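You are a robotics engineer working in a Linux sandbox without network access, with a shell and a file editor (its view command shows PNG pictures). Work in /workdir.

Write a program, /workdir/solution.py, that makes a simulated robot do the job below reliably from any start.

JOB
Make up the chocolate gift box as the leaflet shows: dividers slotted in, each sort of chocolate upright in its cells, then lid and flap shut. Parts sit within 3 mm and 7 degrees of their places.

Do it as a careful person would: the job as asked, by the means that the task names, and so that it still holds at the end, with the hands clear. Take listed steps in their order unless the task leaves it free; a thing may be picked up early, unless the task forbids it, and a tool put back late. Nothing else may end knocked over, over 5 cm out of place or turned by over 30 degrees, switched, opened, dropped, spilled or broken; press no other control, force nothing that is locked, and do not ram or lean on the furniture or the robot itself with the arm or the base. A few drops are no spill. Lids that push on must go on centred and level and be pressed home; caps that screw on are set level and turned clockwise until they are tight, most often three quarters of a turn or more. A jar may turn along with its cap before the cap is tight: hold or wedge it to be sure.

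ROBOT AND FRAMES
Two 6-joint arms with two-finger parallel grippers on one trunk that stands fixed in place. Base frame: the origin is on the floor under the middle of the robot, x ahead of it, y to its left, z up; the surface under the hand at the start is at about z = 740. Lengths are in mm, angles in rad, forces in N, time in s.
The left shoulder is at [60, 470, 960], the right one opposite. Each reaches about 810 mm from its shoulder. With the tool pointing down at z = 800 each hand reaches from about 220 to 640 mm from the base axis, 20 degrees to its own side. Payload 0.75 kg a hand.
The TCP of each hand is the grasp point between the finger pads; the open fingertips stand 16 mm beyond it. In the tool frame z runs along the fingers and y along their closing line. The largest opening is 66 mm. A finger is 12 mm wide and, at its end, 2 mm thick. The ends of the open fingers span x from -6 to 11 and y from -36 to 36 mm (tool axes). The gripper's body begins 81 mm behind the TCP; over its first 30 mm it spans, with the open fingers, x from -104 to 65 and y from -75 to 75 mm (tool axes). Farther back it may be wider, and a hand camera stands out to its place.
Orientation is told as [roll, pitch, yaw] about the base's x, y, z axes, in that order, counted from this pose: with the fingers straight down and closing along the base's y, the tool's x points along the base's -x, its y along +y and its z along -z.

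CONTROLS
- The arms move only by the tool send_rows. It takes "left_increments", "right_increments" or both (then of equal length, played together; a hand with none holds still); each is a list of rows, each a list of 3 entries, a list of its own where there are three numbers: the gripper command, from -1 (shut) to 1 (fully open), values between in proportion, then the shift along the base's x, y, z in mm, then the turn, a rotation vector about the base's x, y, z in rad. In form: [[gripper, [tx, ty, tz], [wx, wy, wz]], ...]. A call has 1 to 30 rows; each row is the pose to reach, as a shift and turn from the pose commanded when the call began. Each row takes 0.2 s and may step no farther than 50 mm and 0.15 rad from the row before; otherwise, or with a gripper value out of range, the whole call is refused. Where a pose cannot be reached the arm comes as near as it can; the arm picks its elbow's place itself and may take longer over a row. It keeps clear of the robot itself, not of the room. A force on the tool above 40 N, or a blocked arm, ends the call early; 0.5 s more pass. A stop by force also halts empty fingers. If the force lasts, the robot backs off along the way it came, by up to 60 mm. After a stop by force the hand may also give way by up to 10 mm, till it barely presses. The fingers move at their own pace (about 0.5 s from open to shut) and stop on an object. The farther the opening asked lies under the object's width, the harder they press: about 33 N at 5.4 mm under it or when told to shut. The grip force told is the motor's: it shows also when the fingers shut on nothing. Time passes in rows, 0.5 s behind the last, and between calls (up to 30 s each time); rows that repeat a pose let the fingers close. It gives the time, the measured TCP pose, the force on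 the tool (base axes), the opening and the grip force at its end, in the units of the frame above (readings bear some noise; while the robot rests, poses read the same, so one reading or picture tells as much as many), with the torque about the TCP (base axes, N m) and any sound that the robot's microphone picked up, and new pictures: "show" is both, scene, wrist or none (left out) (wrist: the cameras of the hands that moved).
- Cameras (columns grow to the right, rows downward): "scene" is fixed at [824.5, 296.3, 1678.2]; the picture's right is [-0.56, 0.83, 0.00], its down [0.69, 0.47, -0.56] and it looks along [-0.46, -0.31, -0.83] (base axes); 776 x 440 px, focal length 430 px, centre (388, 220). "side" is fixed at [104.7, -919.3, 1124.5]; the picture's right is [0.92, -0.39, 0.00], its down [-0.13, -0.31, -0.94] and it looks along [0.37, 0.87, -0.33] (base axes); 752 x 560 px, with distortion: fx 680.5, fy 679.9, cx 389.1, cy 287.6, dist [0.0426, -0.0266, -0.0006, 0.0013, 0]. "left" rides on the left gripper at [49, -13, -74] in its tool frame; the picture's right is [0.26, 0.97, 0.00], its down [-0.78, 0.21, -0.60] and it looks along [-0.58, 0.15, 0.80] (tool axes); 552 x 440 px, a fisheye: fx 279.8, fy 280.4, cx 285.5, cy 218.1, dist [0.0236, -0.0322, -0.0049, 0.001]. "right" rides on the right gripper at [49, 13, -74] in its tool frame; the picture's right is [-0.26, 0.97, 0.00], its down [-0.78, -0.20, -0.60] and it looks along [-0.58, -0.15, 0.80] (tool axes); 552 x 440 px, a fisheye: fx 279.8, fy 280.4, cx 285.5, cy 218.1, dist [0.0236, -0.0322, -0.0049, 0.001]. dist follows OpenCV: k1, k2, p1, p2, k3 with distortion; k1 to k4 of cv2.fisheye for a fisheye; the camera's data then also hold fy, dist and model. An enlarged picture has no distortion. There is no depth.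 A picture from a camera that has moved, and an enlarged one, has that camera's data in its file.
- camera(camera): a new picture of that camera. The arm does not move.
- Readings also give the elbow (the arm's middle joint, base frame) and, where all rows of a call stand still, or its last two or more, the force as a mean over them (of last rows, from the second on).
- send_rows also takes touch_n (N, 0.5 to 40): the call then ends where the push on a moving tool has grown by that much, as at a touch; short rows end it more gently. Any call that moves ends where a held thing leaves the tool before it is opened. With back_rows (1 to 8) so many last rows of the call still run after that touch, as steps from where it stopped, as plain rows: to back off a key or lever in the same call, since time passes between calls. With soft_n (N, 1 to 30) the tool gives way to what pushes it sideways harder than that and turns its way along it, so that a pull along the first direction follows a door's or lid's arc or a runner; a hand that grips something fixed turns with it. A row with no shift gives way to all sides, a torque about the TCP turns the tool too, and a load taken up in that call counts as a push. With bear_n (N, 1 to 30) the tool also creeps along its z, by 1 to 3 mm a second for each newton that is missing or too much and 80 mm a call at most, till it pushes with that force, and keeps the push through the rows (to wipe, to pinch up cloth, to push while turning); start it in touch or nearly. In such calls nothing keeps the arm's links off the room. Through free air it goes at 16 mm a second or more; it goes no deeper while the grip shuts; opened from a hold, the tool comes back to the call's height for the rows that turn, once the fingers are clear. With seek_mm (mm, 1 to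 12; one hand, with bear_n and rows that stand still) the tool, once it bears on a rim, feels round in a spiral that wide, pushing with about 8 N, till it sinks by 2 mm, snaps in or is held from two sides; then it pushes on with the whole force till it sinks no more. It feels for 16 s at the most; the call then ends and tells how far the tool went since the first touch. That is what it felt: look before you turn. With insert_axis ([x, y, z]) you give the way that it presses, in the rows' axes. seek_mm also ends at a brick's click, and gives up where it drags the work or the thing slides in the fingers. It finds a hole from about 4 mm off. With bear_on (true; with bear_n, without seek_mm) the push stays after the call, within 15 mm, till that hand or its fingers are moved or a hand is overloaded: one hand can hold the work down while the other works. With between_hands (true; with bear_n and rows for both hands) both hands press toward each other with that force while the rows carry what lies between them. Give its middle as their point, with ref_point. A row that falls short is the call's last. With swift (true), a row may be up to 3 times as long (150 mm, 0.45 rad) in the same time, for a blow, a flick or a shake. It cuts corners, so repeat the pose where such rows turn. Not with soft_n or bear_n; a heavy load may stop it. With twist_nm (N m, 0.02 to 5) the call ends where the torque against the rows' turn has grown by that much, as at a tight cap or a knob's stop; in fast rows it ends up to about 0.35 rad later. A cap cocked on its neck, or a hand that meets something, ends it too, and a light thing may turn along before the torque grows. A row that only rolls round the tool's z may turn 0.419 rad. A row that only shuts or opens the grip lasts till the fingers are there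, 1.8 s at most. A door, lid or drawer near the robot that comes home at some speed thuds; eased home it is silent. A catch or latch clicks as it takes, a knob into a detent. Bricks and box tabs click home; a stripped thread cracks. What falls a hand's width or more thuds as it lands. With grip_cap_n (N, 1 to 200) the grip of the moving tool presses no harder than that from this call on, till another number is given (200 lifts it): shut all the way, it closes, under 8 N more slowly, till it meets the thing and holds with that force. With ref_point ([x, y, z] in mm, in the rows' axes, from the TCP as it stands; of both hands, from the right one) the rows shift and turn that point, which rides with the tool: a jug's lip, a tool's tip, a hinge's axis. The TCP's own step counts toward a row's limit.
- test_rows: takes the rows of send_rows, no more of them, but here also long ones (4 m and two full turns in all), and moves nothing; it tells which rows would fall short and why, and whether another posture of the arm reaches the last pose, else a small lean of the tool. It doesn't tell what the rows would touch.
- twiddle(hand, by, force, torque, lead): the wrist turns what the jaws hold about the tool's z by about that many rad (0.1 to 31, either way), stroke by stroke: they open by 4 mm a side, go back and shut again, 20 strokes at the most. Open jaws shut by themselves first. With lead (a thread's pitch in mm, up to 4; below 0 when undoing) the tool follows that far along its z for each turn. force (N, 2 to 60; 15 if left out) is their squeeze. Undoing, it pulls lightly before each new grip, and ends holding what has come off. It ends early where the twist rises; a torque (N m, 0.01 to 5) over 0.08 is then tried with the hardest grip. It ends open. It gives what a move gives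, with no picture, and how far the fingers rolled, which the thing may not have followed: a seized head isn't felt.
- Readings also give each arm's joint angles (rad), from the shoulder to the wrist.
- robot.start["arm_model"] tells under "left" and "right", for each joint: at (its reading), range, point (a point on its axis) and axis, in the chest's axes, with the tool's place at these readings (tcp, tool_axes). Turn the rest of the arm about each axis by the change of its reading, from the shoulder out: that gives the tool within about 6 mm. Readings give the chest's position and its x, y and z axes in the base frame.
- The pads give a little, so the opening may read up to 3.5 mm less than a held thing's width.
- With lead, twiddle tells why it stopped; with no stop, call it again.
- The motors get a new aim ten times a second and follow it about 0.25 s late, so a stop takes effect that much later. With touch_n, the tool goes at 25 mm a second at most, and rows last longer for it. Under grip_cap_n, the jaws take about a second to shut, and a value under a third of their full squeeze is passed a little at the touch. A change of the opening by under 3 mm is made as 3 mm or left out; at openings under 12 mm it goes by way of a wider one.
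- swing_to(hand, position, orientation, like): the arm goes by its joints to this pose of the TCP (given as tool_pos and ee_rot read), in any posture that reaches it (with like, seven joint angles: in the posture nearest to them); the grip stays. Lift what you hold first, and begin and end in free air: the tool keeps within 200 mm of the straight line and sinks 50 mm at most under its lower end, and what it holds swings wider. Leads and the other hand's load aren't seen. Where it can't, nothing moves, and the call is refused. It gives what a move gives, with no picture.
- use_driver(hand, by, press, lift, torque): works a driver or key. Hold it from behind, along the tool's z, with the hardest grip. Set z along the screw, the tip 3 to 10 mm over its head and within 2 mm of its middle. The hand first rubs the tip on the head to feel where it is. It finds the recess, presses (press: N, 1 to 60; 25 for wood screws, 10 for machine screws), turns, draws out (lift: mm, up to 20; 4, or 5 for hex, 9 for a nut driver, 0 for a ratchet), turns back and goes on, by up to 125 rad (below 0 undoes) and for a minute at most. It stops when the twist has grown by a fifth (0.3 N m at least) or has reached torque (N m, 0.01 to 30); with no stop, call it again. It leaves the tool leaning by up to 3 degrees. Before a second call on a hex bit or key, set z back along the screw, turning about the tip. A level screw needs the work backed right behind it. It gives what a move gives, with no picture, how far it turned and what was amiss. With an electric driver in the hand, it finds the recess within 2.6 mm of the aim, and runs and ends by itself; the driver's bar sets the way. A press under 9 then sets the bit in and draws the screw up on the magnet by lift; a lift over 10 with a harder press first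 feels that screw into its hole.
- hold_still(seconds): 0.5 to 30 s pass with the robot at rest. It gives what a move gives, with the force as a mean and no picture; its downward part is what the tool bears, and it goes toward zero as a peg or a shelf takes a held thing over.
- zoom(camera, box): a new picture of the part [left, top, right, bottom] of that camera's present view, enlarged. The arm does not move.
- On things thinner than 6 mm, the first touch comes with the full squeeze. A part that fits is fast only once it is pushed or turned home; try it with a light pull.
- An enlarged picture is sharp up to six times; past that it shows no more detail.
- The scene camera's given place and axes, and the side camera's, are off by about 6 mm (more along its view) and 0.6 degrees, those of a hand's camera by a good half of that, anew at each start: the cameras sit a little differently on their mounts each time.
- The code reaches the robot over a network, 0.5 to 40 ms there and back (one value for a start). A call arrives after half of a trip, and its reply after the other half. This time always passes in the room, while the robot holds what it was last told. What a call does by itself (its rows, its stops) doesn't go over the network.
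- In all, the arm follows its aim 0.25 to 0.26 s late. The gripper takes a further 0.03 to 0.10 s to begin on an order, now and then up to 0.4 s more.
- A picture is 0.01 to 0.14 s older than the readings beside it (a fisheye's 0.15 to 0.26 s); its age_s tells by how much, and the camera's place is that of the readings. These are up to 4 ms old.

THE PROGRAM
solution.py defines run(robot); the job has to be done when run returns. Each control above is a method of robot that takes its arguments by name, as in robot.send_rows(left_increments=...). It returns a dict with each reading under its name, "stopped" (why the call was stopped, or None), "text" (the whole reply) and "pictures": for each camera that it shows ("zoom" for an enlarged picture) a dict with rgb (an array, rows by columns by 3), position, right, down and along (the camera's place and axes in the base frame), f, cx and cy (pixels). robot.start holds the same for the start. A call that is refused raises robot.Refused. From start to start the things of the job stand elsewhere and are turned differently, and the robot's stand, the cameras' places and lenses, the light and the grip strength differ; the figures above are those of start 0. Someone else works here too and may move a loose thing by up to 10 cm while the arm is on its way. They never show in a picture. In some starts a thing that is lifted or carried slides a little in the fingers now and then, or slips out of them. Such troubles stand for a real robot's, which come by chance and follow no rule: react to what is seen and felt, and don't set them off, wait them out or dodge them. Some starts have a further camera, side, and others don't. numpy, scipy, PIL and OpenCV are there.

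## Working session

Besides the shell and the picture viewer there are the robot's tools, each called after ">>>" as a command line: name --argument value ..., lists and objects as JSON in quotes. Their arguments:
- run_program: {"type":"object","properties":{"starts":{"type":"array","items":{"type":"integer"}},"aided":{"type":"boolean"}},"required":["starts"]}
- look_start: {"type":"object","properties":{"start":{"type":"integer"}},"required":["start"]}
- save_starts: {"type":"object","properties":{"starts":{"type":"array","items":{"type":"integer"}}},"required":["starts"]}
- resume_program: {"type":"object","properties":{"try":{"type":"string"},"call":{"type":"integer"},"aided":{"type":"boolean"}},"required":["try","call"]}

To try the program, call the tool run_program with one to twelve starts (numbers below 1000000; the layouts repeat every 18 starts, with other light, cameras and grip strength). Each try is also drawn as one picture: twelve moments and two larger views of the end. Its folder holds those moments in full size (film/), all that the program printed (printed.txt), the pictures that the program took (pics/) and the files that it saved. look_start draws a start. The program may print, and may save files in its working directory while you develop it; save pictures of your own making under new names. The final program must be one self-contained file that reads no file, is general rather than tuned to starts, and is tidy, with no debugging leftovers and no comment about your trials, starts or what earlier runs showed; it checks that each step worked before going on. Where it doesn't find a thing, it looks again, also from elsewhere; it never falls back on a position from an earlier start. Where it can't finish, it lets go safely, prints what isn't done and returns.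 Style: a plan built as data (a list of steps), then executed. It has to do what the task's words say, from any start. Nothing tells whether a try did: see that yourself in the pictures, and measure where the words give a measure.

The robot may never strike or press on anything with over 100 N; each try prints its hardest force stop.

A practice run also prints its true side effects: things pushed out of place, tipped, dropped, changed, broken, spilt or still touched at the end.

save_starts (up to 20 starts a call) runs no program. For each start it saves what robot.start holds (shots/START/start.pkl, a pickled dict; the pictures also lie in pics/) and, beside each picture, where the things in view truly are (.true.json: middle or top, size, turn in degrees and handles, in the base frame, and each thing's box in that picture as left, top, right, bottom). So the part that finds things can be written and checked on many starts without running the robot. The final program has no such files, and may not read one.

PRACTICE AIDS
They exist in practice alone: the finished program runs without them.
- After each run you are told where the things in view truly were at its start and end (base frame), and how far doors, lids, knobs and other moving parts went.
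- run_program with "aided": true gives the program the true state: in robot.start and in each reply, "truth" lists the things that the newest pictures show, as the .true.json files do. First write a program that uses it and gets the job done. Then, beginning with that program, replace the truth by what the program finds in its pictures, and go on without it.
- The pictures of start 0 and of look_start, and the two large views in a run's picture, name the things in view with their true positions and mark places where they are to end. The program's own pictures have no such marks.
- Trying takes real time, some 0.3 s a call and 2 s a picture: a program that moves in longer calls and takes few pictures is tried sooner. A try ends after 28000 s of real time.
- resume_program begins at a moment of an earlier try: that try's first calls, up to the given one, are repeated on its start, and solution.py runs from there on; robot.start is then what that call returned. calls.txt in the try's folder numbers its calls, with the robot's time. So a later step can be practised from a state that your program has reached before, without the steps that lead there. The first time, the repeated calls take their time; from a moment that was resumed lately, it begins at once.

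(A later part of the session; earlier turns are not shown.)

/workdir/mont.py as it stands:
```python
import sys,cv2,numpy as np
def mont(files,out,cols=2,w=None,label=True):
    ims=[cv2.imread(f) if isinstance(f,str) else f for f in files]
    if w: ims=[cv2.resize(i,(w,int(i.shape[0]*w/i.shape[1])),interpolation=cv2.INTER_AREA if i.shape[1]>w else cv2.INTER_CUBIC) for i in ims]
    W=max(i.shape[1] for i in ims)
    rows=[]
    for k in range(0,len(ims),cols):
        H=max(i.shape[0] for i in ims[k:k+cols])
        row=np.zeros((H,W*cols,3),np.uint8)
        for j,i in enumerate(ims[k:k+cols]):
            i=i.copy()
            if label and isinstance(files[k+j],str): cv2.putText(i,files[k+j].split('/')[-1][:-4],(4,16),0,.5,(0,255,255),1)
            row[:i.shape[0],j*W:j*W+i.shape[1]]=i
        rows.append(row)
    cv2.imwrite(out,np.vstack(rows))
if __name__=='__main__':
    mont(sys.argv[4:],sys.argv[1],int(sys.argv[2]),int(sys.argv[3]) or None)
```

View /workdir/v/a.png

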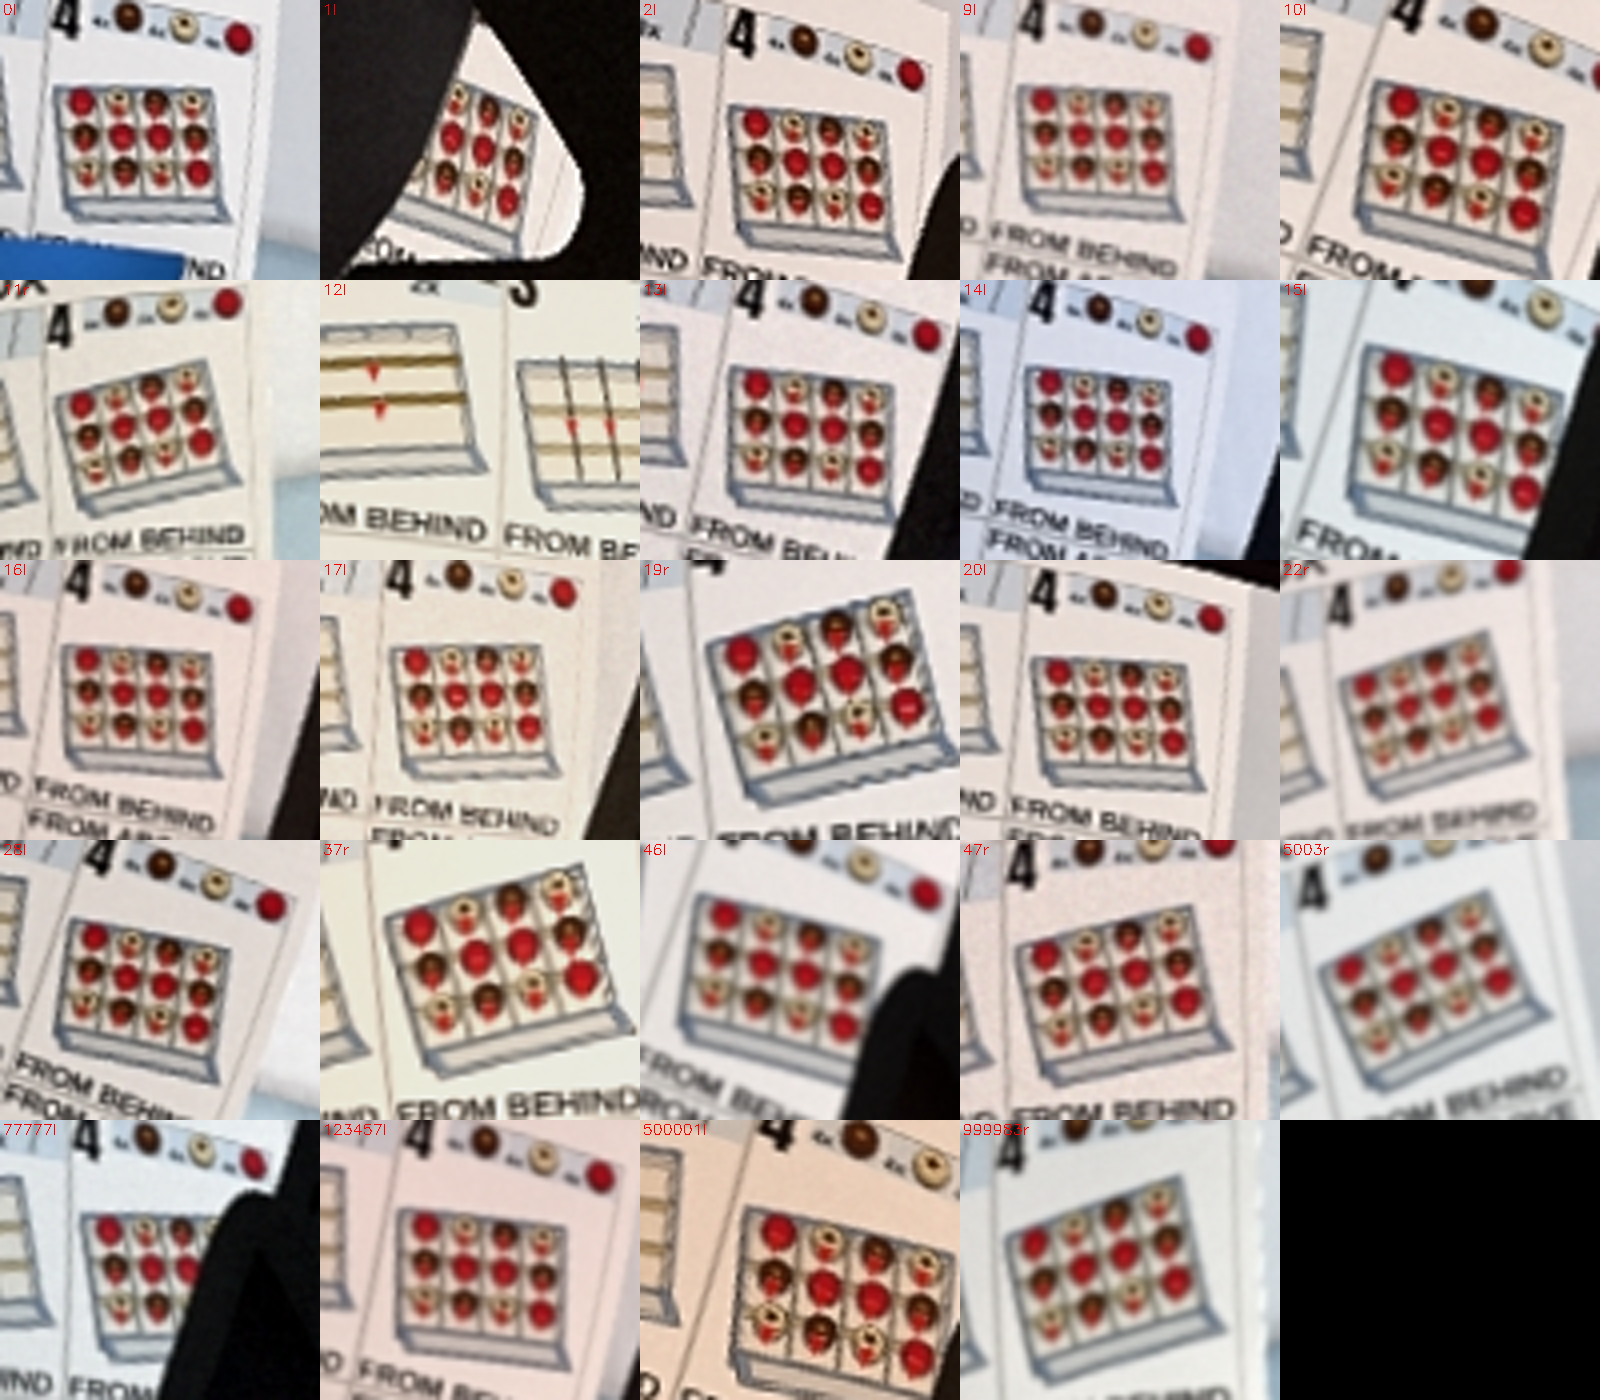

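>>> run_program --starts '[217,218,220,223,224,227]' --aided false

```text
start 217: the program ran to its end; ended at 1053 s after 469 calls; force stops 0; side effects: none; picture: runs/040_start217/film.png
truly, at the start (base frame, mm): chocolate gift box middle [395.0, 68.0, 757.0], turned 39.0 degrees; long divider middle [489.0, 336.0, 766.0], turned -87.0 degrees; long divider middle [447.0, 334.0, 766.0], turned -87.0 degrees; short divider middle [405.0, 331.0, 766.0], turned -87.0 degrees; short divider middle [363.0, 329.0, 766.0], turned -87.0 degrees; short divider middle [321.0, 326.0, 766.0], turned -87.0 degrees; foiled chocolate middle [469.0, -172.0, 768.0], turned -134.0 degrees; star chocolate middle [291.0, -282.0, 767.0], turned -54.0 degrees; nut chocolate middle [250.0, -331.0, 752.0], turned -154.0 degrees; star chocolate middle [324.0, -105.0, 767.0], turned -47.0 degrees; nut chocolate middle [436.0, -376.0, 753.0], turned 179.0 degrees; foiled chocolate middle [388.0, -277.0, 768.0], turned -32.0 degrees; foiled chocolate middle [294.0, -334.0, 768.0], turned -4.0 degrees; nut chocolate middle [443.0, -249.0, 767.0], turned -56.0 degrees; star chocolate middle [509.0, -328.0, 767.0], turned 39.0 degrees; nut chocolate middle [266.0, -160.0, 753.0], turned 89.0 degrees
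truly, at the end (base frame, mm): chocolate gift box middle [322.0, 67.0, 757.0], turned -28.0 degrees; long divider middle [312.0, 49.0, 755.0], turned -28.0 degrees; long divider middle [331.0, 85.0, 755.0], turned -28.0 degrees; short divider middle [286.0, 86.0, 755.0], turned -117.0 degrees; short divider middle [322.0, 67.0, 755.0], turned 62.0 degrees; short divider middle [358.0, 48.0, 755.0], turned 62.0 degrees; foiled chocolate middle [469.0, -172.0, 768.0], turned -133.0 degrees; star chocolate middle [291.0, -282.0, 767.0], turned -54.0 degrees; nut chocolate middle [250.0, -331.0, 752.0], turned -154.0 degrees; star chocolate middle [323.0, 113.0, 756.0], turned 44.0 degrees; nut chocolate middle [436.0, -376.0, 753.0], turned 179.0 degrees; foiled chocolate middle [444.0, -296.0, 768.0], turned -30.0 degrees; foiled chocolate middle [294.0, -334.0, 768.0], turned -4.0 degrees; nut chocolate middle [443.0, -249.0, 767.0], turned -55.0 degrees; star chocolate middle [509.0, -328.0, 767.0], turned 39.0 degrees; nut chocolate middle [266.0, -160.0, 753.0], turned 89.0 degrees
pack chocolate 2: the right arm stopped: stopped in row 14 (right hand): the held thing left the tool; the commanded pose is now the measured one
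pack chocolate 2: the nut chocolate isn't where it was
pack chocolate 2: the star chocolate isn't where it was
pack chocolate 2: the nut chocolate isn't where it was
pack chocolate 2: the nut chocolate isn't where it was
pack chocolate 2: the nut chocolate isn't where it was
Not done: pack chocolate 2, pack chocolate 3, pack chocolate 4, pack chocolate 5, pack chocolate 6, pack chocolate 7, pack chocolate 8, pack chocolate 9, pack chocolate 10, pack chocolate 11, pack chocolate 12, inspect the box, shut the lid, shut the flap

start 218: the program ran to its end; ended at 1551 s after 763 calls; force stops 0; side effects: none; picture: runs/040_start218/film.png
truly, at the start (base frame, mm): chocolate gift box middle [465.0, 182.0, 757.0], turned -119.0 degrees; long divider middle [530.0, 445.0, 766.0], turned -96.0 degrees; long divider middle [488.0, 449.0, 766.0], turned -96.0 degrees; short divider middle [447.0, 453.0, 766.0], turned -96.0 degrees; short divider middle [405.0, 458.0, 766.0], turned -96.0 degrees; short divider middle [363.0, 462.0, 766.0], turned -96.0 degrees; foiled chocolate middle [489.0, -71.0, 768.0], turned 70.0 degrees; star chocolate middle [300.0, -144.0, 753.0], turned -91.0 degrees; nut chocolate middle [456.0, -149.0, 767.0], turned 44.0 degrees; star chocolate middle [361.0, -31.0, 767.0], turned -15.0 degrees; nut chocolate middle [514.0, -27.0, 767.0], turned -90.0 degrees; foiled chocolate middle [324.0, -217.0, 753.0], turned 24.0 degrees; foiled chocolate middle [406.0, -118.0, 768.0], turned 59.0 degrees; nut chocolate middle [468.0, -206.0, 767.0], turned 131.0 degrees; star chocolate middle [584.0, -181.0, 752.0], turned 72.0 degrees; nut chocolate middle [413.0, 87.0, 752.0], turned -65.0 degrees
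truly, at the end (base frame, mm): chocolate gift box middle [337.0, 160.0, 757.0], turned -28.0 degrees; long divider middle [327.0, 142.0, 755.0], turned 152.0 degrees; long divider middle [346.0, 178.0, 755.0], turned 152.0 degrees; short divider middle [301.0, 179.0, 755.0], turned 62.0 degrees; short divider middle [337.0, 160.0, 755.0], turned 62.0 degrees; short divider middle [372.0, 141.0, 755.0], turned 62.0 degrees; foiled chocolate middle [319.0, 169.0, 757.0], turned 27.0 degrees; star chocolate middle [263.0, 154.0, 756.0], turned 27.0 degrees; nut chocolate middle [283.0, 189.0, 756.0], turned 30.0 degrees; star chocolate middle [339.0, 206.0, 756.0], turned 166.0 degrees; nut chocolate middle [375.0, 185.0, 756.0], turned -28.0 degrees; foiled chocolate middle [372.0, 94.0, 757.0], turned 55.0 degrees; foiled chocolate middle [355.0, 151.0, 757.0], turned 134.0 degrees; nut chocolate middle [391.0, 130.0, 756.0], turned 87.0 degrees; star chocolate middle [411.0, 167.0, 756.0], turned 134.0 degrees; nut chocolate middle [300.0, 134.0, 756.0], turned -49.0 degrees
The box is made up and shut.

start 220: the program ran to its end; ended at 1380 s after 700 calls; force stops 0; side effects: none; picture: runs/040_start220/film.png
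truly, at the start (base frame, mm): chocolate gift box middle [446.0, 55.0, 757.0], turned -23.0 degrees; long divider middle [578.0, 360.0, 766.0], turned -106.0 degrees; long divider middle [538.0, 371.0, 766.0], turned -106.0 degrees; short divider middle [497.0, 382.0, 766.0], turned -106.0 degrees; short divider middle [457.0, 393.0, 766.0], turned -106.0 degrees; short divider middle [416.0, 405.0, 766.0], turned -106.0 degrees; foiled chocolate middle [403.0, -204.0, 768.0], turned -19.0 degrees; star chocolate middle [362.0, -267.0, 752.0], turned 88.0 degrees; nut chocolate middle [349.0, -356.0, 752.0], turned -25.0 degrees; star chocolate middle [477.0, -86.0, 767.0], turned -133.0 degrees; nut chocolate middle [618.0, -92.0, 767.0], turned -173.0 degrees; foiled chocolate middle [614.0, -243.0, 768.0], turned -171.0 degrees; foiled chocolate middle [474.0, -302.0, 768.0], turned -90.0 degrees; nut chocolate middle [543.0, -291.0, 767.0], turned -3.0 degrees; star chocolate middle [423.0, -310.0, 767.0], turned 119.0 degrees; nut chocolate middle [532.0, -109.0, 767.0], turned 79.0 degrees
truly, at the end (base frame, mm): chocolate gift box middle [342.0, 29.0, 757.0], turned -29.0 degrees; long divider middle [332.0, 11.0, 755.0], turned 151.0 degrees; long divider middle [351.0, 46.0, 755.0], turned 151.0 degrees; short divider middle [306.0, 48.0, 755.0], turned 61.0 degrees; short divider middle [341.0, 29.0, 755.0], turned 61.0 degrees; short divider middle [378.0, 9.0, 755.0], turned 61.0 degrees; foiled chocolate middle [309.0, 94.0, 757.0], turned -18.0 degrees; star chocolate middle [417.0, 35.0, 756.0], turned 104.0 degrees; nut chocolate middle [305.0, 3.0, 756.0], turned 66.0 degrees; star chocolate middle [343.0, 74.0, 756.0], turned 5.0 degrees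; nut chocolate middle [288.0, 57.0, 756.0], turned -82.0 degrees; foiled chocolate middle [359.0, 20.0, 757.0], turned -170.0 degrees; foiled chocolate middle [324.0, 39.0, 757.0], turned -178.0 degrees; nut chocolate middle [395.0, 0.0, 756.0], turned -2.0 degrees; star chocolate middle [340.0, -17.0, 756.0], turned -177.0 degrees; nut chocolate middle [379.0, 56.0, 756.0], turned 21.0 degrees
draw the box near: the box isn't where it was
The box is made up and shut.

start 223: the program ran to its end; ended at 1338 s after 680 calls; force stops 0; side effects: none; picture: runs/040_start223/film.png
truly, at the start (base frame, mm): chocolate gift box middle [411.0, 27.0, 757.0], turned -92.0 degrees; long divider middle [539.0, 335.0, 766.0], turned -66.0 degrees; long divider middle [501.0, 318.0, 766.0], turned -66.0 degrees; short divider middle [463.0, 301.0, 766.0], turned -66.0 degrees; short divider middle [424.0, 284.0, 766.0], turned -66.0 degrees; short divider middle [386.0, 267.0, 766.0], turned -66.0 degrees; foiled chocolate middle [531.0, -444.0, 754.0], turned 176.0 degrees; star chocolate middle [366.0, -371.0, 767.0], turned 128.0 degrees; nut chocolate middle [355.0, -286.0, 767.0], turned -92.0 degrees; star chocolate middle [488.0, -63.0, 752.0], turned -157.0 degrees; nut chocolate middle [559.0, -180.0, 767.0], turned 143.0 degrees; foiled chocolate middle [314.0, -336.0, 753.0], turned 82.0 degrees; foiled chocolate middle [596.0, -358.0, 753.0], turned -90.0 degrees; nut chocolate middle [520.0, -357.0, 767.0], turned 107.0 degrees; star chocolate middle [458.0, -298.0, 767.0], turned -93.0 degrees; nut chocolate middle [413.0, -217.0, 767.0], turned -102.0 degrees
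truly, at the end (base frame, mm): chocolate gift box middle [337.0, 16.0, 757.0], turned -30.0 degrees; long divider middle [328.0, -2.0, 755.0], turned -30.0 degrees; long divider middle [348.0, 34.0, 755.0], turned -30.0 degrees; short divider middle [302.0, 36.0, 755.0], turned -120.0 degrees; short divider middle [373.0, -4.0, 755.0], turned -120.0 degrees; short divider middle [337.0, 16.0, 755.0], turned 60.0 degrees; foiled chocolate middle [371.0, -51.0, 757.0], turned -62.0 degrees; star chocolate middle [411.0, 21.0, 756.0], turned 39.0 degrees; nut chocolate middle [390.0, -15.0, 756.0], turned 178.0 degrees; star chocolate middle [336.0, -30.0, 756.0], turned 160.0 degrees; nut chocolate middle [285.0, 45.0, 756.0], turned -172.0 degrees; foiled chocolate middle [320.0, 26.0, 757.0], turned 157.0 degrees; foiled chocolate middle [356.0, 6.0, 757.0], turned 2.0 degrees; nut chocolate middle [300.0, -12.0, 756.0], turned 168.0 degrees; star chocolate middle [340.0, 62.0, 756.0], turned -2.0 degrees; nut chocolate middle [375.0, 40.0, 756.0], turned -46.0 degrees
pack chocolate 11: the right arm stopped: stopped in row 13 (right hand): the held thing left the tool; the commanded pose is now the measured one
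The box is made up and shut.

start 224: the program ran to its end; ended at 1508 s after 735 calls; force stops 0; side effects: none; picture: runs/040_start224/film.png
truly, at the start (base frame, mm): chocolate gift box middle [402.0, 124.0, 757.0], turned 48.0 degrees; long divider middle [529.0, 446.0, 766.0], turned -84.0 degrees; long divider middle [487.0, 441.0, 766.0], turned -84.0 degrees; short divider middle [445.0, 437.0, 766.0], turned -84.0 degrees; short divider middle [403.0, 433.0, 766.0], turned -84.0 degrees; short divider middle [362.0, 429.0, 766.0], turned -84.0 degrees; foiled chocolate middle [508.0, -94.0, 768.0], turned -161.0 degrees; star chocolate middle [531.0, -261.0, 767.0], turned -179.0 degrees; nut chocolate middle [576.0, -263.0, 752.0], turned 145.0 degrees; star chocolate middle [475.0, -348.0, 753.0], turned 175.0 degrees; nut chocolate middle [558.0, -77.0, 767.0], turned 38.0 degrees; foiled chocolate middle [320.0, -257.0, 753.0], turned -32.0 degrees; foiled chocolate middle [587.0, -210.0, 753.0], turned 63.0 degrees; nut chocolate middle [548.0, -148.0, 767.0], turned -82.0 degrees; star chocolate middle [468.0, -234.0, 767.0], turned 12.0 degrees; nut chocolate middle [403.0, -7.0, 753.0], turned 7.0 degrees
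truly, at the end (base frame, mm): chocolate gift box middle [332.0, 93.0, 757.0], turned -30.0 degrees; long divider middle [322.0, 75.0, 755.0], turned -30.0 degrees; long divider middle [342.0, 110.0, 755.0], turned -30.0 degrees; short divider middle [297.0, 113.0, 755.0], turned -120.0 degrees; short divider middle [332.0, 92.0, 755.0], turned -120.0 degrees; short divider middle [367.0, 72.0, 755.0], turned -120.0 degrees; foiled chocolate middle [315.0, 103.0, 757.0], turned -146.0 degrees; star chocolate middle [258.0, 87.0, 756.0], turned -104.0 degrees; nut chocolate middle [386.0, 63.0, 756.0], turned -172.0 degrees; star chocolate middle [329.0, 48.0, 756.0], turned 161.0 degrees; nut chocolate middle [372.0, 117.0, 756.0], turned 24.0 degrees; foiled chocolate middle [350.0, 81.0, 757.0], turned -152.0 degrees; foiled chocolate middle [365.0, 26.0, 757.0], turned 63.0 degrees; nut chocolate middle [280.0, 123.0, 756.0], turned -36.0 degrees; star chocolate middle [407.0, 96.0, 756.0], turned -18.0 degrees; nut chocolate middle [400.0, 5.0, 754.0], turned 69.0 degrees
pack chocolate 10: the left arm stopped: stopped in row 7 (left hand): the held thing left the tool; the commanded pose is now the measured one
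pack chocolate 12: no loose chocolate is in sight
pack chocolate 12: no loose chocolate is in sight
pack chocolate 12: no loose chocolate is in sight
pack chocolate 12: no loose chocolate is in sight
pack chocolate 12: no loose chocolate is in sight
pack chocolate 12: no loose chocolate is in sight
Not done: pack chocolate 12, inspect the box, shut the lid, shut the flap

start 227: the program ran to its end; ended at 1565 s after 803 calls; force stops 0; side effects: none; picture: runs/040_start227/film.png
truly, at the start (base frame, mm): chocolate gift box middle [411.0, 86.0, 757.0], turned 77.0 degrees; long divider middle [542.0, 342.0, 766.0], turned -96.0 degrees; long divider middle [500.0, 347.0, 766.0], turned -96.0 degrees; short divider middle [458.0, 351.0, 766.0], turned -96.0 degrees; short divider middle [417.0, 356.0, 766.0], turned -96.0 degrees; short divider middle [375.0, 360.0, 766.0], turned -96.0 degrees; foiled chocolate middle [450.0, -189.0, 768.0], turned -90.0 degrees; star chocolate middle [534.0, -235.0, 767.0], turned -178.0 degrees; nut chocolate middle [315.0, -276.0, 753.0], turned -88.0 degrees; star chocolate middle [618.0, -84.0, 752.0], turned 46.0 degrees; nut chocolate middle [495.0, -138.0, 767.0], turned 126.0 degrees; foiled chocolate middle [559.0, -308.0, 768.0], turned 162.0 degrees; foiled chocolate middle [582.0, -252.0, 753.0], turned -74.0 degrees; nut chocolate middle [305.0, -329.0, 753.0], turned 91.0 degrees; star chocolate middle [379.0, -306.0, 767.0], turned -10.0 degrees; nut chocolate middle [347.0, -182.0, 767.0], turned -21.0 degrees
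truly, at the end (base frame, mm): chocolate gift box middle [344.0, 61.0, 757.0], turned -32.0 degrees; long divider middle [334.0, 44.0, 755.0], turned -32.0 degrees; long divider middle [355.0, 78.0, 755.0], turned -33.0 degrees; short divider middle [310.0, 82.0, 755.0], turned -122.0 degrees; short divider middle [345.0, 60.0, 755.0], turned -122.0 degrees; short divider middle [379.0, 39.0, 755.0], turned 57.0 degrees; foiled chocolate middle [315.0, 128.0, 757.0], turned -120.0 degrees; star chocolate middle [350.0, 106.0, 756.0], turned -134.0 degrees; nut chocolate middle [396.0, 28.0, 756.0], turned -138.0 degrees; star chocolate middle [340.0, 15.0, 756.0], turned -54.0 degrees; nut chocolate middle [293.0, 94.0, 756.0], turned 170.0 degrees; foiled chocolate middle [361.0, 49.0, 757.0], turned 161.0 degrees; foiled chocolate middle [326.0, 73.0, 757.0], turned 60.0 degrees; nut chocolate middle [305.0, 37.0, 756.0], turned -170.0 degrees; star chocolate middle [419.0, 62.0, 756.0], turned -41.0 degrees; nut chocolate middle [384.0, 84.0, 756.0], turned 98.0 degrees
slot in divider 2 (long): the fingers closed on something thicker than a divider
The box is made up and shut.
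```

```bash
cd /workdir; ls runs/040_start217 runs/040_start217/film; ls runs/040_start217/pics | grep png | tr '\n' ' '; cat sh.py; cat res.py; cat dev.py; cat e13.py; cat off.py; tail -5 runs/040_start217/calls.txt | cut -c1-200
```

```text
runs/040_start217:
calls.txt
film
film.png
pics
printed.txt
solution.py

runs/040_start217/film:
00_0s.png
01_45s.png
02_73s.png
03_117s.png
04_177s.png
05_250s.png
06_320s.png
07_443s.png
08_608s.png
09_801s.png
10_896s.png
11_1053s.png
000_left.png 000_right.png 000_scene.png 000_side.png 005_zoom.png 007_zoom.png 011_zoom.png 014_zoom.png 016_zoom.png 022_zoom.png 026_zoom.png 030_zoom.png 034_zoom.png 041_zoom.png 044_zoom.png 049_zoom.png 051_zoom.png 054_zoom.png 056_zoom.png 059_zoom.png 063_zoom.png 066_zoom.png 068_zoom.png 071_zoom.png 073_zoom.png 075_zoom.png 084_zoom.png 094_zoom.png 102_zoom.png 113_zoom.png 118_zoom.png 130_zoom.png 133_zoom.png 134_zoom.png 136_zoom.png 137_zoom.png 143_zoom.png 144_zoom.png 146_zoom.png 147_zoom.png 149_zoom.png 150_zoom.png 155_zoom.png 164_zoom.png 168_zoom.png 169_zoom.png 171_zoom.png 172_zoom.png 178_zoom.png 179_zoom.png 186_zoom.png 187_zoom.png 190_zoom.png 191_zoom.png 195_zoom.png 196_zoom.png 201_zoom.png 202_zoom.png 205_zoom.png 206_zoom.png 208_zoom.png 209_zoom.png 214_zoom.png 225_zoom.png 229_zoom.png 230_zoom.png 234_zoom.png 235_zoom.png 237_zoom.png 238_zoom.png 242_zoom.png 243_zoom.png 245_zoom.png 246_zoom.png 252_zoom.png 264_zoom.png 267_zoom.png 268_zoom.png 272_zoom.png 273_zoom.png 276_zoom.png 277_zoom.png 279_zoom.png 280_zoom.png 282_zoom.png 283_zoom.png 287_zoom.png 298_zoom.png 301_zoom.png 302_zoom.png 304_zoom.png 305_zoom.png 308_zoom.png 309_zoom.png 311_zoom.png 312_zoom.png 314_zoom.png 315_zoom.png 320_zoom.png 326_zoom.png 328_zoom.png 341_zoom.png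 345_zoom.png 354_zoom.png 360_zoom.png 362_zoom.png 364_zoom.png 367_zoom.png 369_zoom.png 371_zoom.png 374_zoom.png 376_zoom.png 378_zoom.png 382_zoom.png 384_zoom.png 386_zoom.png 388_zoom.png 394_zoom.png 396_zoom.png 398_zoom.png 400_zoom.png 402_zoom.png 404_zoom.png 408_zoom.png 410_zoom.png 412_zoom.png 414_zoom.png 416_zoom.png 418_zoom.png 421_zoom.png 425_zoom.png 427_zoom.png 429_zoom.png 431_zoom.png 433_zoom.png 435_zoom.png 439_zoom.png 441_zoom.png 443_zoom.png 445_zoom.png 447_zoom.png 449_zoom.png 455_zoom.png 459_zoom.png 461_zoom.png 463_zoom.png 465_zoom.png 467_zoom.png 470_zoom.png 473_zoom.png 475_zoom.png 477_zoom.png 479_zoom.png 481_zoom.png 483_zoom.png 486_zoom.png 491_zoom.png 493_zoom.png 495_zoom.png 497_zoom.png 499_zoom.png 501_zoom.png 504_zoom.png 507_zoom.png 509_zoom.png 511_zoom.png 513_zoom.png 515_zoom.png 520_zoom.png # python3 sh.py RUN cols width n... : montage of logged pictures (n may be a:b)
import sys
exec(open('off.py').read())
d=load(sys.argv[1]);L=d['LOG'];ns=[]
for a in sys.argv[4:]:
    ns+=list(range(len(L)))[slice(*[int(x) if x else None for x in a.split(':')])] if ':' in a else [int(a)]
for n in ns: print(n,L[n]['hand'],L[n]['call'],L[n]['stack'][1:4])
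os.system(f"python3 mont.py v/a.png {sys.argv[2]} {sys.argv[3]} "+' '.join(L[n]['file'] for n in ns))
# python3 res.py RUN TAG [STOP] -> r.py with RESUME
import sys,pickle,zlib,base64
d=pickle.load(open(f'runs/{sys.argv[1]}/log.pkl','rb'));n,st=d['CK'][sys.argv[2]][:2] if sys.argv[2] in d['CK'] else (lambda e:(e['call'],e['state']))(d['LOG'][int(sys.argv[2])])
open('r.py','w').write(f"RESUME=({n},{base64.b64encode(zlib.compress(st))!r},{sys.argv[2]!r})\n"+(f"STOP={sys.argv[3]!r}\n" if len(sys.argv)>3 else ''));print('resume call',n)


# ---- development only
import pickle, time, io, base64, zlib, traceback
np.set_printoptions(precision=1,suppress=True,linewidth=170)
LOG=[];SEEN={};CK={};TXT=[];NC=[0,0]
def dbg(*a): TXT.append(' '.join(str(x) for x in a))
def plain(w):
    st=dict(bench={k:v for k,v in w.bench.__dict__.items()},hands=[{k:v for k,v in h.__dict__.items() if k not in('robot','reply')} for h in w.hands],rest={k:v for k,v in w.__dict__.items() if k not in('bench','hands','left','right')})
    b=io.BytesIO()
    class P(pickle.Pickler):
        def persistent_id(s,o): return o.__name__ if o in (Chocolate,Divider) else None if isinstance(o,type) else None
    class P(pickle.Pickler):
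        def persistent_id(s,o): return o.__name__ if isinstance(o,type) and o.__name__ in('Chocolate','Divider') else None
        def reducer_override(s,o):
            if type(o).__name__ in('Chocolate','Divider'): return type(o),tuple(o.__dict__.values())
            return NotImplemented
    P(b).dump(st);return b.getvalue()
def restore(data,robot=None):
    class U(pickle.Unpickler):
        def persistent_load(s,n): return globals()[n]
    st=U(io.BytesIO(data)).load();w=Job.__new__(Job);w.bench=Bench(**st['bench']);w.__dict__.update(st['rest']);hs=[]
    w.bench.boards=[b if not isinstance(b,tuple) else b[0]@flat(0,0,0,np.pi/2*(b[1][0]>b[1][1])) for b in w.bench.boards]
    for d in st['hands']:
        h=Hand.__new__(Hand);h.doubt=0;h.__dict__.update(d);h.robot=robot;hs.append(h)
        if robot: h.reply=robot.start
    w.left,w.right=w.hands=tuple(hs);return w
class Spy:
    def __init__(s,robot): s.r=robot;s.start=robot.start;s.Refused=robot.Refused;s.truth(robot.start)
    def truth(s,r):
        for t in r.get('truth',[]): SEEN[(t['name'],tuple(t['centre']))]=t
    def __getattr__(s,n):
        def call(**k):
            r=getattr(s.r,n)(**k);NC[0]+=1;NC[1]+=n=='zoom';s.truth(r);s.last=r
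            for l in r['text'].split('\n'):
                if l.startswith('heard'): dbg('   ',r['time'],l)
            if globals().get('TRACE') and n=='send_rows': dbg('  T',NC[0],trace(s.r.camera(camera='scene')['truth'],r,k))
            return r
        return call
_look=Hand.look
def look(self,points):
    v=_look(self,points);r=self.robot.last;c=r['pictures']['zoom']
    import sys
    f=sys._getframe(1);names=[]
    while f and len(names)<5: names.append(f.f_code.co_name);f=f.f_back
    LOG.append(dict(n=len(LOG),call=NC[0],time=self.reply['time'],hand=self.name,stack=names,state=plain(W[0]),pic={k:x for k,x in c.items() if k!='rgb'},truth=r.get('truth')))
    return v
Hand.look=look
W=[None]
def checkpoint(tag): CK[tag]=(NC[0],plain(W[0]));dbg('==',tag,'call',NC[0],'pic',len(LOG),'t',max(h.reply.get('time',0) for h in W[0].hands),'real',round(time.time()-T0),'cpu',round(time.process_time()))
def finish():
    pickle.dump(dict(LOG=LOG,CK=CK,SEEN=SEEN),open('log.pkl','wb'));open('dbg.txt','w').write('\n'.join(TXT)+'\n')
T0=time.time()
def begin(robot):
    spy=Spy(robot)
    if 'RESUME' in globals():
        W[0]=restore(zlib.decompress(base64.b64decode(RESUME[1])),spy);NC[0]=RESUME[0]
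    else: W[0]=Job(spy)
    return W[0]
def truth_chocs(w):
    for t in SEEN.values():
        if t['name'].endswith('chocolate'):
            s={'foi':'foil','sta':'star','nut':'nut'}[t['name'][:3]];w.bench.chocolates.append(Chocolate(s,flat(t['centre'][0],t['centre'][1],t['centre'][2]-HEIGHT[s]/2)))

def _wrap(cls,name,after):
    o=getattr(cls,name)
    def f(self,*a,**k):
        n=NC[0];r=o(self,*a,**k);after(self,NC[0]-n,r,*a,**k);return r
    setattr(cls,name,f)
_wrap(Arm,'settle',lambda h,n,r,goal,**k: dbg('      settle',h.name,n,h.error(goal)*[1,1,1e3],'call',NC[0]))
_wrap(Arm,'grip',lambda h,n,r,*a,**k: dbg('      grip',h.name,round(float(a[0]),1),h.width,h.reply.get(h.name+'_gripper_force'),h.pose[:3,3],'call',NC[0]))
_follow=Arm.follow
def follow(h,path,*a,**k):
    q=h.joints;_follow(h,path,*a,**k)
    if globals().get('JLOG') and abs(path[-1]-q).max()<.15: dbg('         want',(path[-1]-q)*1e3,'miss',(h.joints-path[-1])*1e3,'sag',h.sag*1e3,'band',h.band*1e3)
Arm.follow=follow
BOXLOG=0
def truth_near(h,p,R=None):
    T=h.robot.last.get('truth') or [];T=[t for t in T if t['name'].endswith('chocolate') and norm(np.array(t['centre'])-p)<30]
    return [(t['name'][:4],t['centre'],t['tilt']) for t in T]
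_travel=Worker.travel
def travel(w,hand,goal,*a,**k):
    try: return _travel(w,hand,goal,*a,**k)
    except Trouble:
        CK['noway']=(NC[0],plain(w),hand.name,goal);raise
Worker.travel=travel

def trace(T,r,k):
    b=[t for t in T if 'box' in t['name']];name='left' if 'left_increments' in k else 'right';h=getattr(W[0],name)
    if not b: return 'no box'
    b=b[0];R=about(2,np.radians(b['yaw']))[:2,:2];o={}
    for t in T:
        if t['name'].endswith('chocolate') and t['centre'][2]<775:
            p=(np.array(t['centre'][:2])-b['centre'][:2])@R
            if (abs(p)<[85,65]).all(): q=np.round(p/41-[.5,0]);o[int((1-q[1])*4+q[0]+2)]=(p-(q+[.5,0])*41).round().astype(int).tolist()
    return f"{b['centre']} {b['yaw']} {b['tilt']} tool {np.array(r[name+'_tool_pos'])} w{r[name+'_width']} f{np.array(r[name+'_wrist_force'])} "+' '.join(f'{k}:{v[0]},{v[1]}' for k,v in sorted(o.items()))
Job=Worker
def run(robot):
    w=begin(robot);failures=Exception
    names=['fing','find','cal','survey','near']+[f'div{k}' for k in range(5)]+[f'choc{k}' for k in range(1,13)]+['insp','lid','flap']
    def wrapped(f):
        def g(*a,**k):
            try: return f(*a,**k)
            except failures as t:
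                dbg('!!',repr(t),[f'{x.name}' for x in traceback.extract_tb(t.__traceback__)][1:],'call',NC[0],'pic',len(LOG));CK[f'fail{len(CK)}']=(NC[0],plain(w));raise
        return g
    globals()['take_stock']=wrapped(take_stock)
    try:
        for n,step in list(zip(names,PLAN))[names.index(RESUME[2])+1 if 'RESUME' in globals() else 0:]:
            step.action=wrapped(step.action)
            if not perform(w,step): print('GAVE UP',n);break
            checkpoint(n)
            if n=='survey' or n=='near': b=w.bench;dbg(len(b.boards),[d.kind[0] for d in b.dividers],len(b.chocolates),b.box[:2,3],round(np.degrees(yaw_of(b.box))))
            if n==globals().get('STOP'): return
        free_hands(w,False)
    finally: finish()
# offline helpers: load library + logs
import glob,pickle,os,sys
os.system('cat src/[a-y]_*.py dev.py > m/lib.py')
exec(compile(open('m/lib.py').read(),'m/lib.py','exec'),globals())
if 'Job' not in globals(): Job=Worker
from mont import mont
def load(run):
    d=pickle.load(open(f'runs/{run}/log.pkl','rb'));fs=sorted(glob.glob(f'runs/{run}/pics/*_zoom.png'),key=lambda f:int(os.path.basename(f).split('_')[0]))
    fs=fs[len(fs)-len(d['LOG']):]
    for e,f in zip(d['LOG'],fs): e['file']=f
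    return d
class FakeRobot:
    def __init__(s,e): s.e=e;s.start={}
    def zoom(s,**k): return dict(pictures=dict(zoom=dict(s.e['pic'],rgb=cv2.imread(s.e['file'])[...,::-1])))
def at(e):
    w=restore(e['state'],FakeRobot(e));h=getattr(w,e['hand']);return w,h
Hand.look=_look
def view_of(e,**attrs):
    w,h=at(e);h.__dict__.update(attrs);return w,h,w.look(h,np.array([[400,0,740.],[420,20,740]]))
def bgr(v): return np.ascontiguousarray(v.rgb[...,::-1].clip(0,255).astype(np.uint8))
def dots(im,px,col,r=1):
    for p in px: cv2.circle(im,tuple(int(x) for x in np.clip(p*8,-1e5,1e5)),int(r*8),col,-1,cv2.LINE_AA,3)
def tints(d):
    out={}
    for e in d['LOG']:
        if 'calibrate' in e['stack'] and e['hand'] not in out:
            w,h,v=view_of(e,tint=np.zeros(2));h.find_tint(v);out[e['hand']]=h.tint
    return out
def draw_choc(im,v,c,col=(0,255,0),T=None):
    P=inv(v.pose)@c.pose
    for colour,corners in layers(c.sort,P):
        cv2.polylines(im,[cv2.convexHull((v.pixel(carry(P,corners))*16).astype(np.int32))],True,col,1,cv2.LINE_AA,4)
def crop(im,px,r,size=300):
    M=np.array([[size/2/r,0,size/2-px[0]*size/2/r],[0,size/2/r,size/2-px[1]*size/2/r]]);return cv2.warpAffine(im,M,(size,size),flags=cv2.INTER_LINEAR)
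def draw_edges(im,found,poses):
    for e,p in zip(found,poses):
        if len(e.points)==0: continue
        m=abs(e.misses(p));dots(im,e.pixels[m<1.2],(0,255,0));dots(im,e.pixels[m>=1.2],(0,0,255))
def draw_solid(im,v,model,pose,col=(255,0,255)):
    P=carry(inv(v.pose)@pose,model.points);dots(im,v.pixel(P[P[:,2]>10]),col,.8)
def zoomed(v,c,size=600,span=48,edges=True,col=(0,255,0),gain=1):
    k=size/(span*v.focal/norm(c.middle-v.pose[:3,3]));m=v.spot(c.middle)
    im=crop((bgr(v)/255.)**(1/gain)*255,m,size/2/k,size).astype(np.uint8);P=inv(v.pose)@c.pose
    for colour,corners in layers(c.sort,P):
        cv2.polylines(im,[cv2.convexHull((((v.pixel(carry(P,corners))-m)*k+size/2)*16).astype(np.int32))],True,col,1,cv2.LINE_AA,4)
    if edges:
        e=chocolate_edges(v,c.sort,P,4);ms=abs(e.misses(P))<1.2
        dots(im,(e.pixels[ms]-m)*k+size/2,(255,255,0),1.2);dots(im,(e.pixels[~ms]-m)*k+size/2,(255,0,255),1.2)
    return im
def grid(ims,cols,f='v/a.png'):
    ims=ims+[ims[0]*0]*(-len(ims)%cols);cv2.imwrite(f,np.vstack([np.hstack(ims[k:k+cols]) for k in range(0,len(ims),cols)]))
def label(im,t): cv2.putText(im,t,(4,14),0,.45,(0,255,255),1,cv2.LINE_AA);return im
465 1044.2 s send_rows
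466 1045.1 s send_rows
467 1045.2 s zoom
468 1051.8 s send_rows
469 1052.7 s send_rows
```

View /workdir/runs/040_start217/film.png

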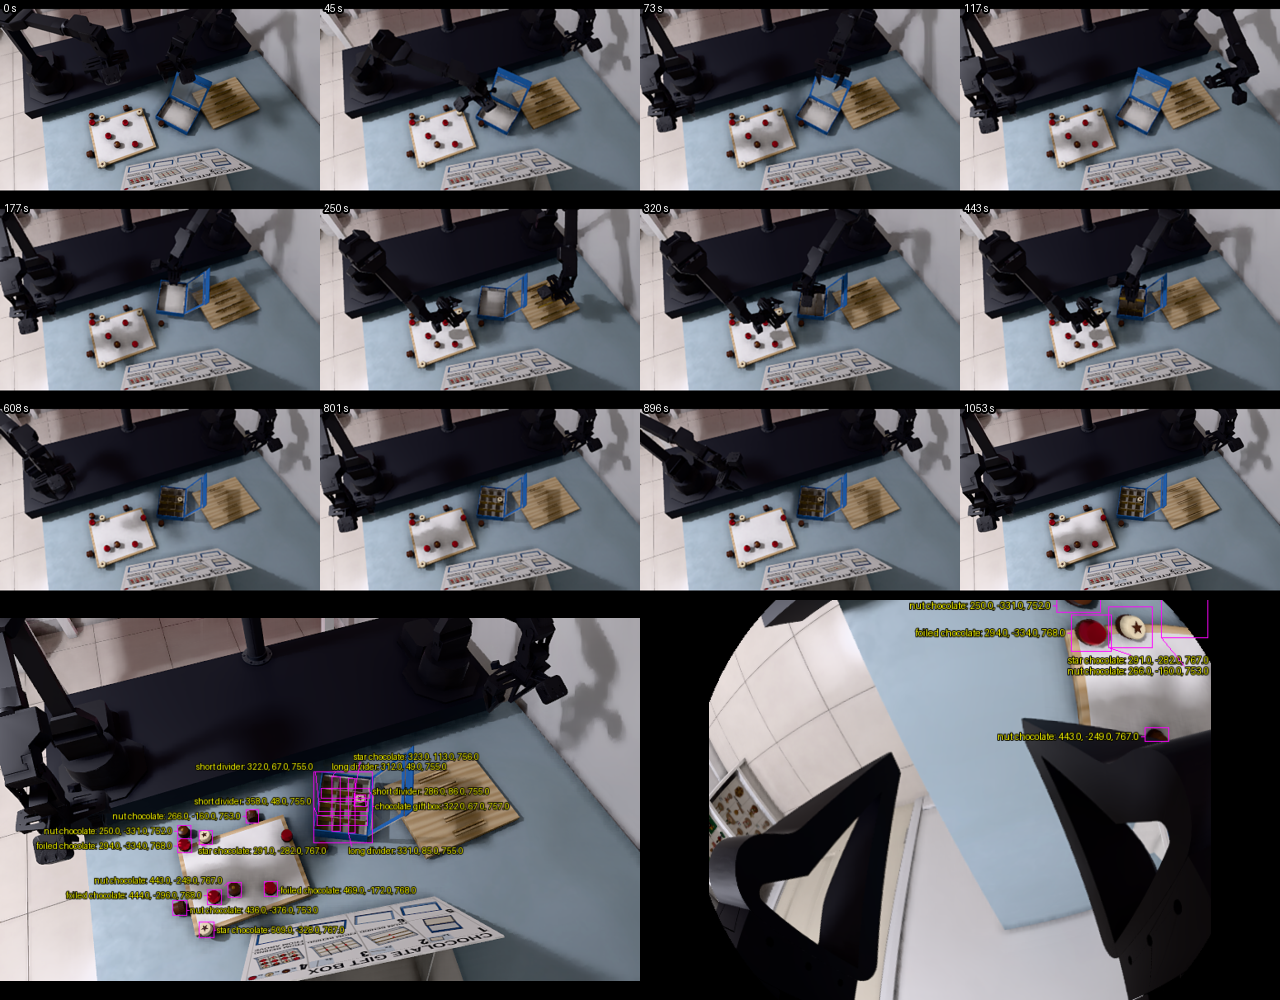

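```bash
cd /workdir && P=runs/040_start217/pics; python3 mont.py v/a.png 4 420 $P/{341,345,354,384,386,388,410,412,414,435,439,441}_zoom.png
```

```text
(no output)
```

View /workdir/v/a.png

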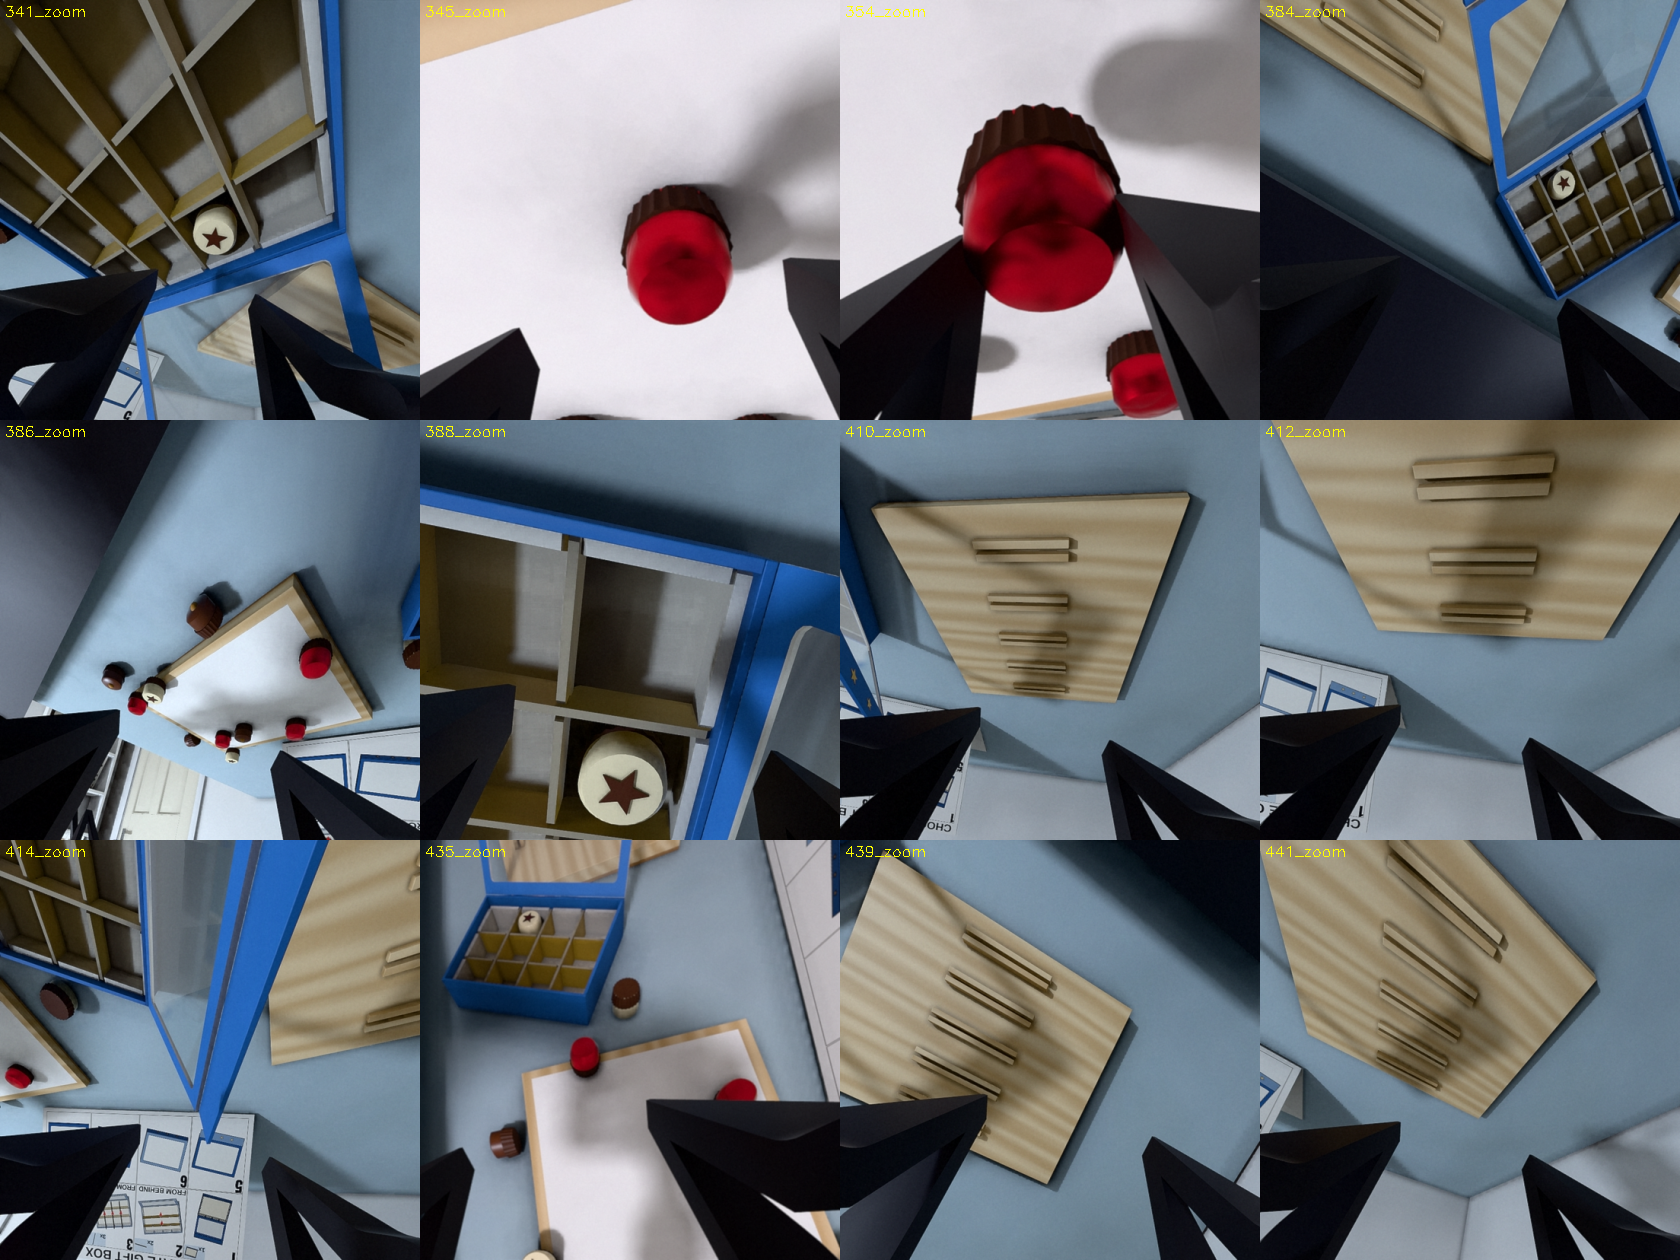

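```bash
cd /workdir && P=runs/040_start217/pics; python3 mont.py v/a.png 4 420 $P/{360,394,418,421,425,449,455,459,483,486,491,520}_zoom.png; cat $P/360_zoom.json; sed -n 1,12p runs/040_start217/calls.txt | cut -c1-250
```

```text
{"position": [291.5, 5.6, 954.9], "right": [-0.72, 0.6923, 0.0487], "down": [0.5066, 0.4762, 0.7187], "along": [0.4744, 0.5421, -0.6936], "f": 258.3, "cx": 272.0, "cy": 434.9, "age_s": 0.198}1 0.8 s swing_to
2 1.5 s swing_to
3 6.0 s send_rows
4 6.1 s zoom
5 10.5 s send_rows
6 10.5 s zoom
7 13.9 s send_rows
8 18.0 s send_rows
9 18.0 s zoom
10 21.6 s send_rows
11 21.6 s zoom
12 25.7 s send_rows
```

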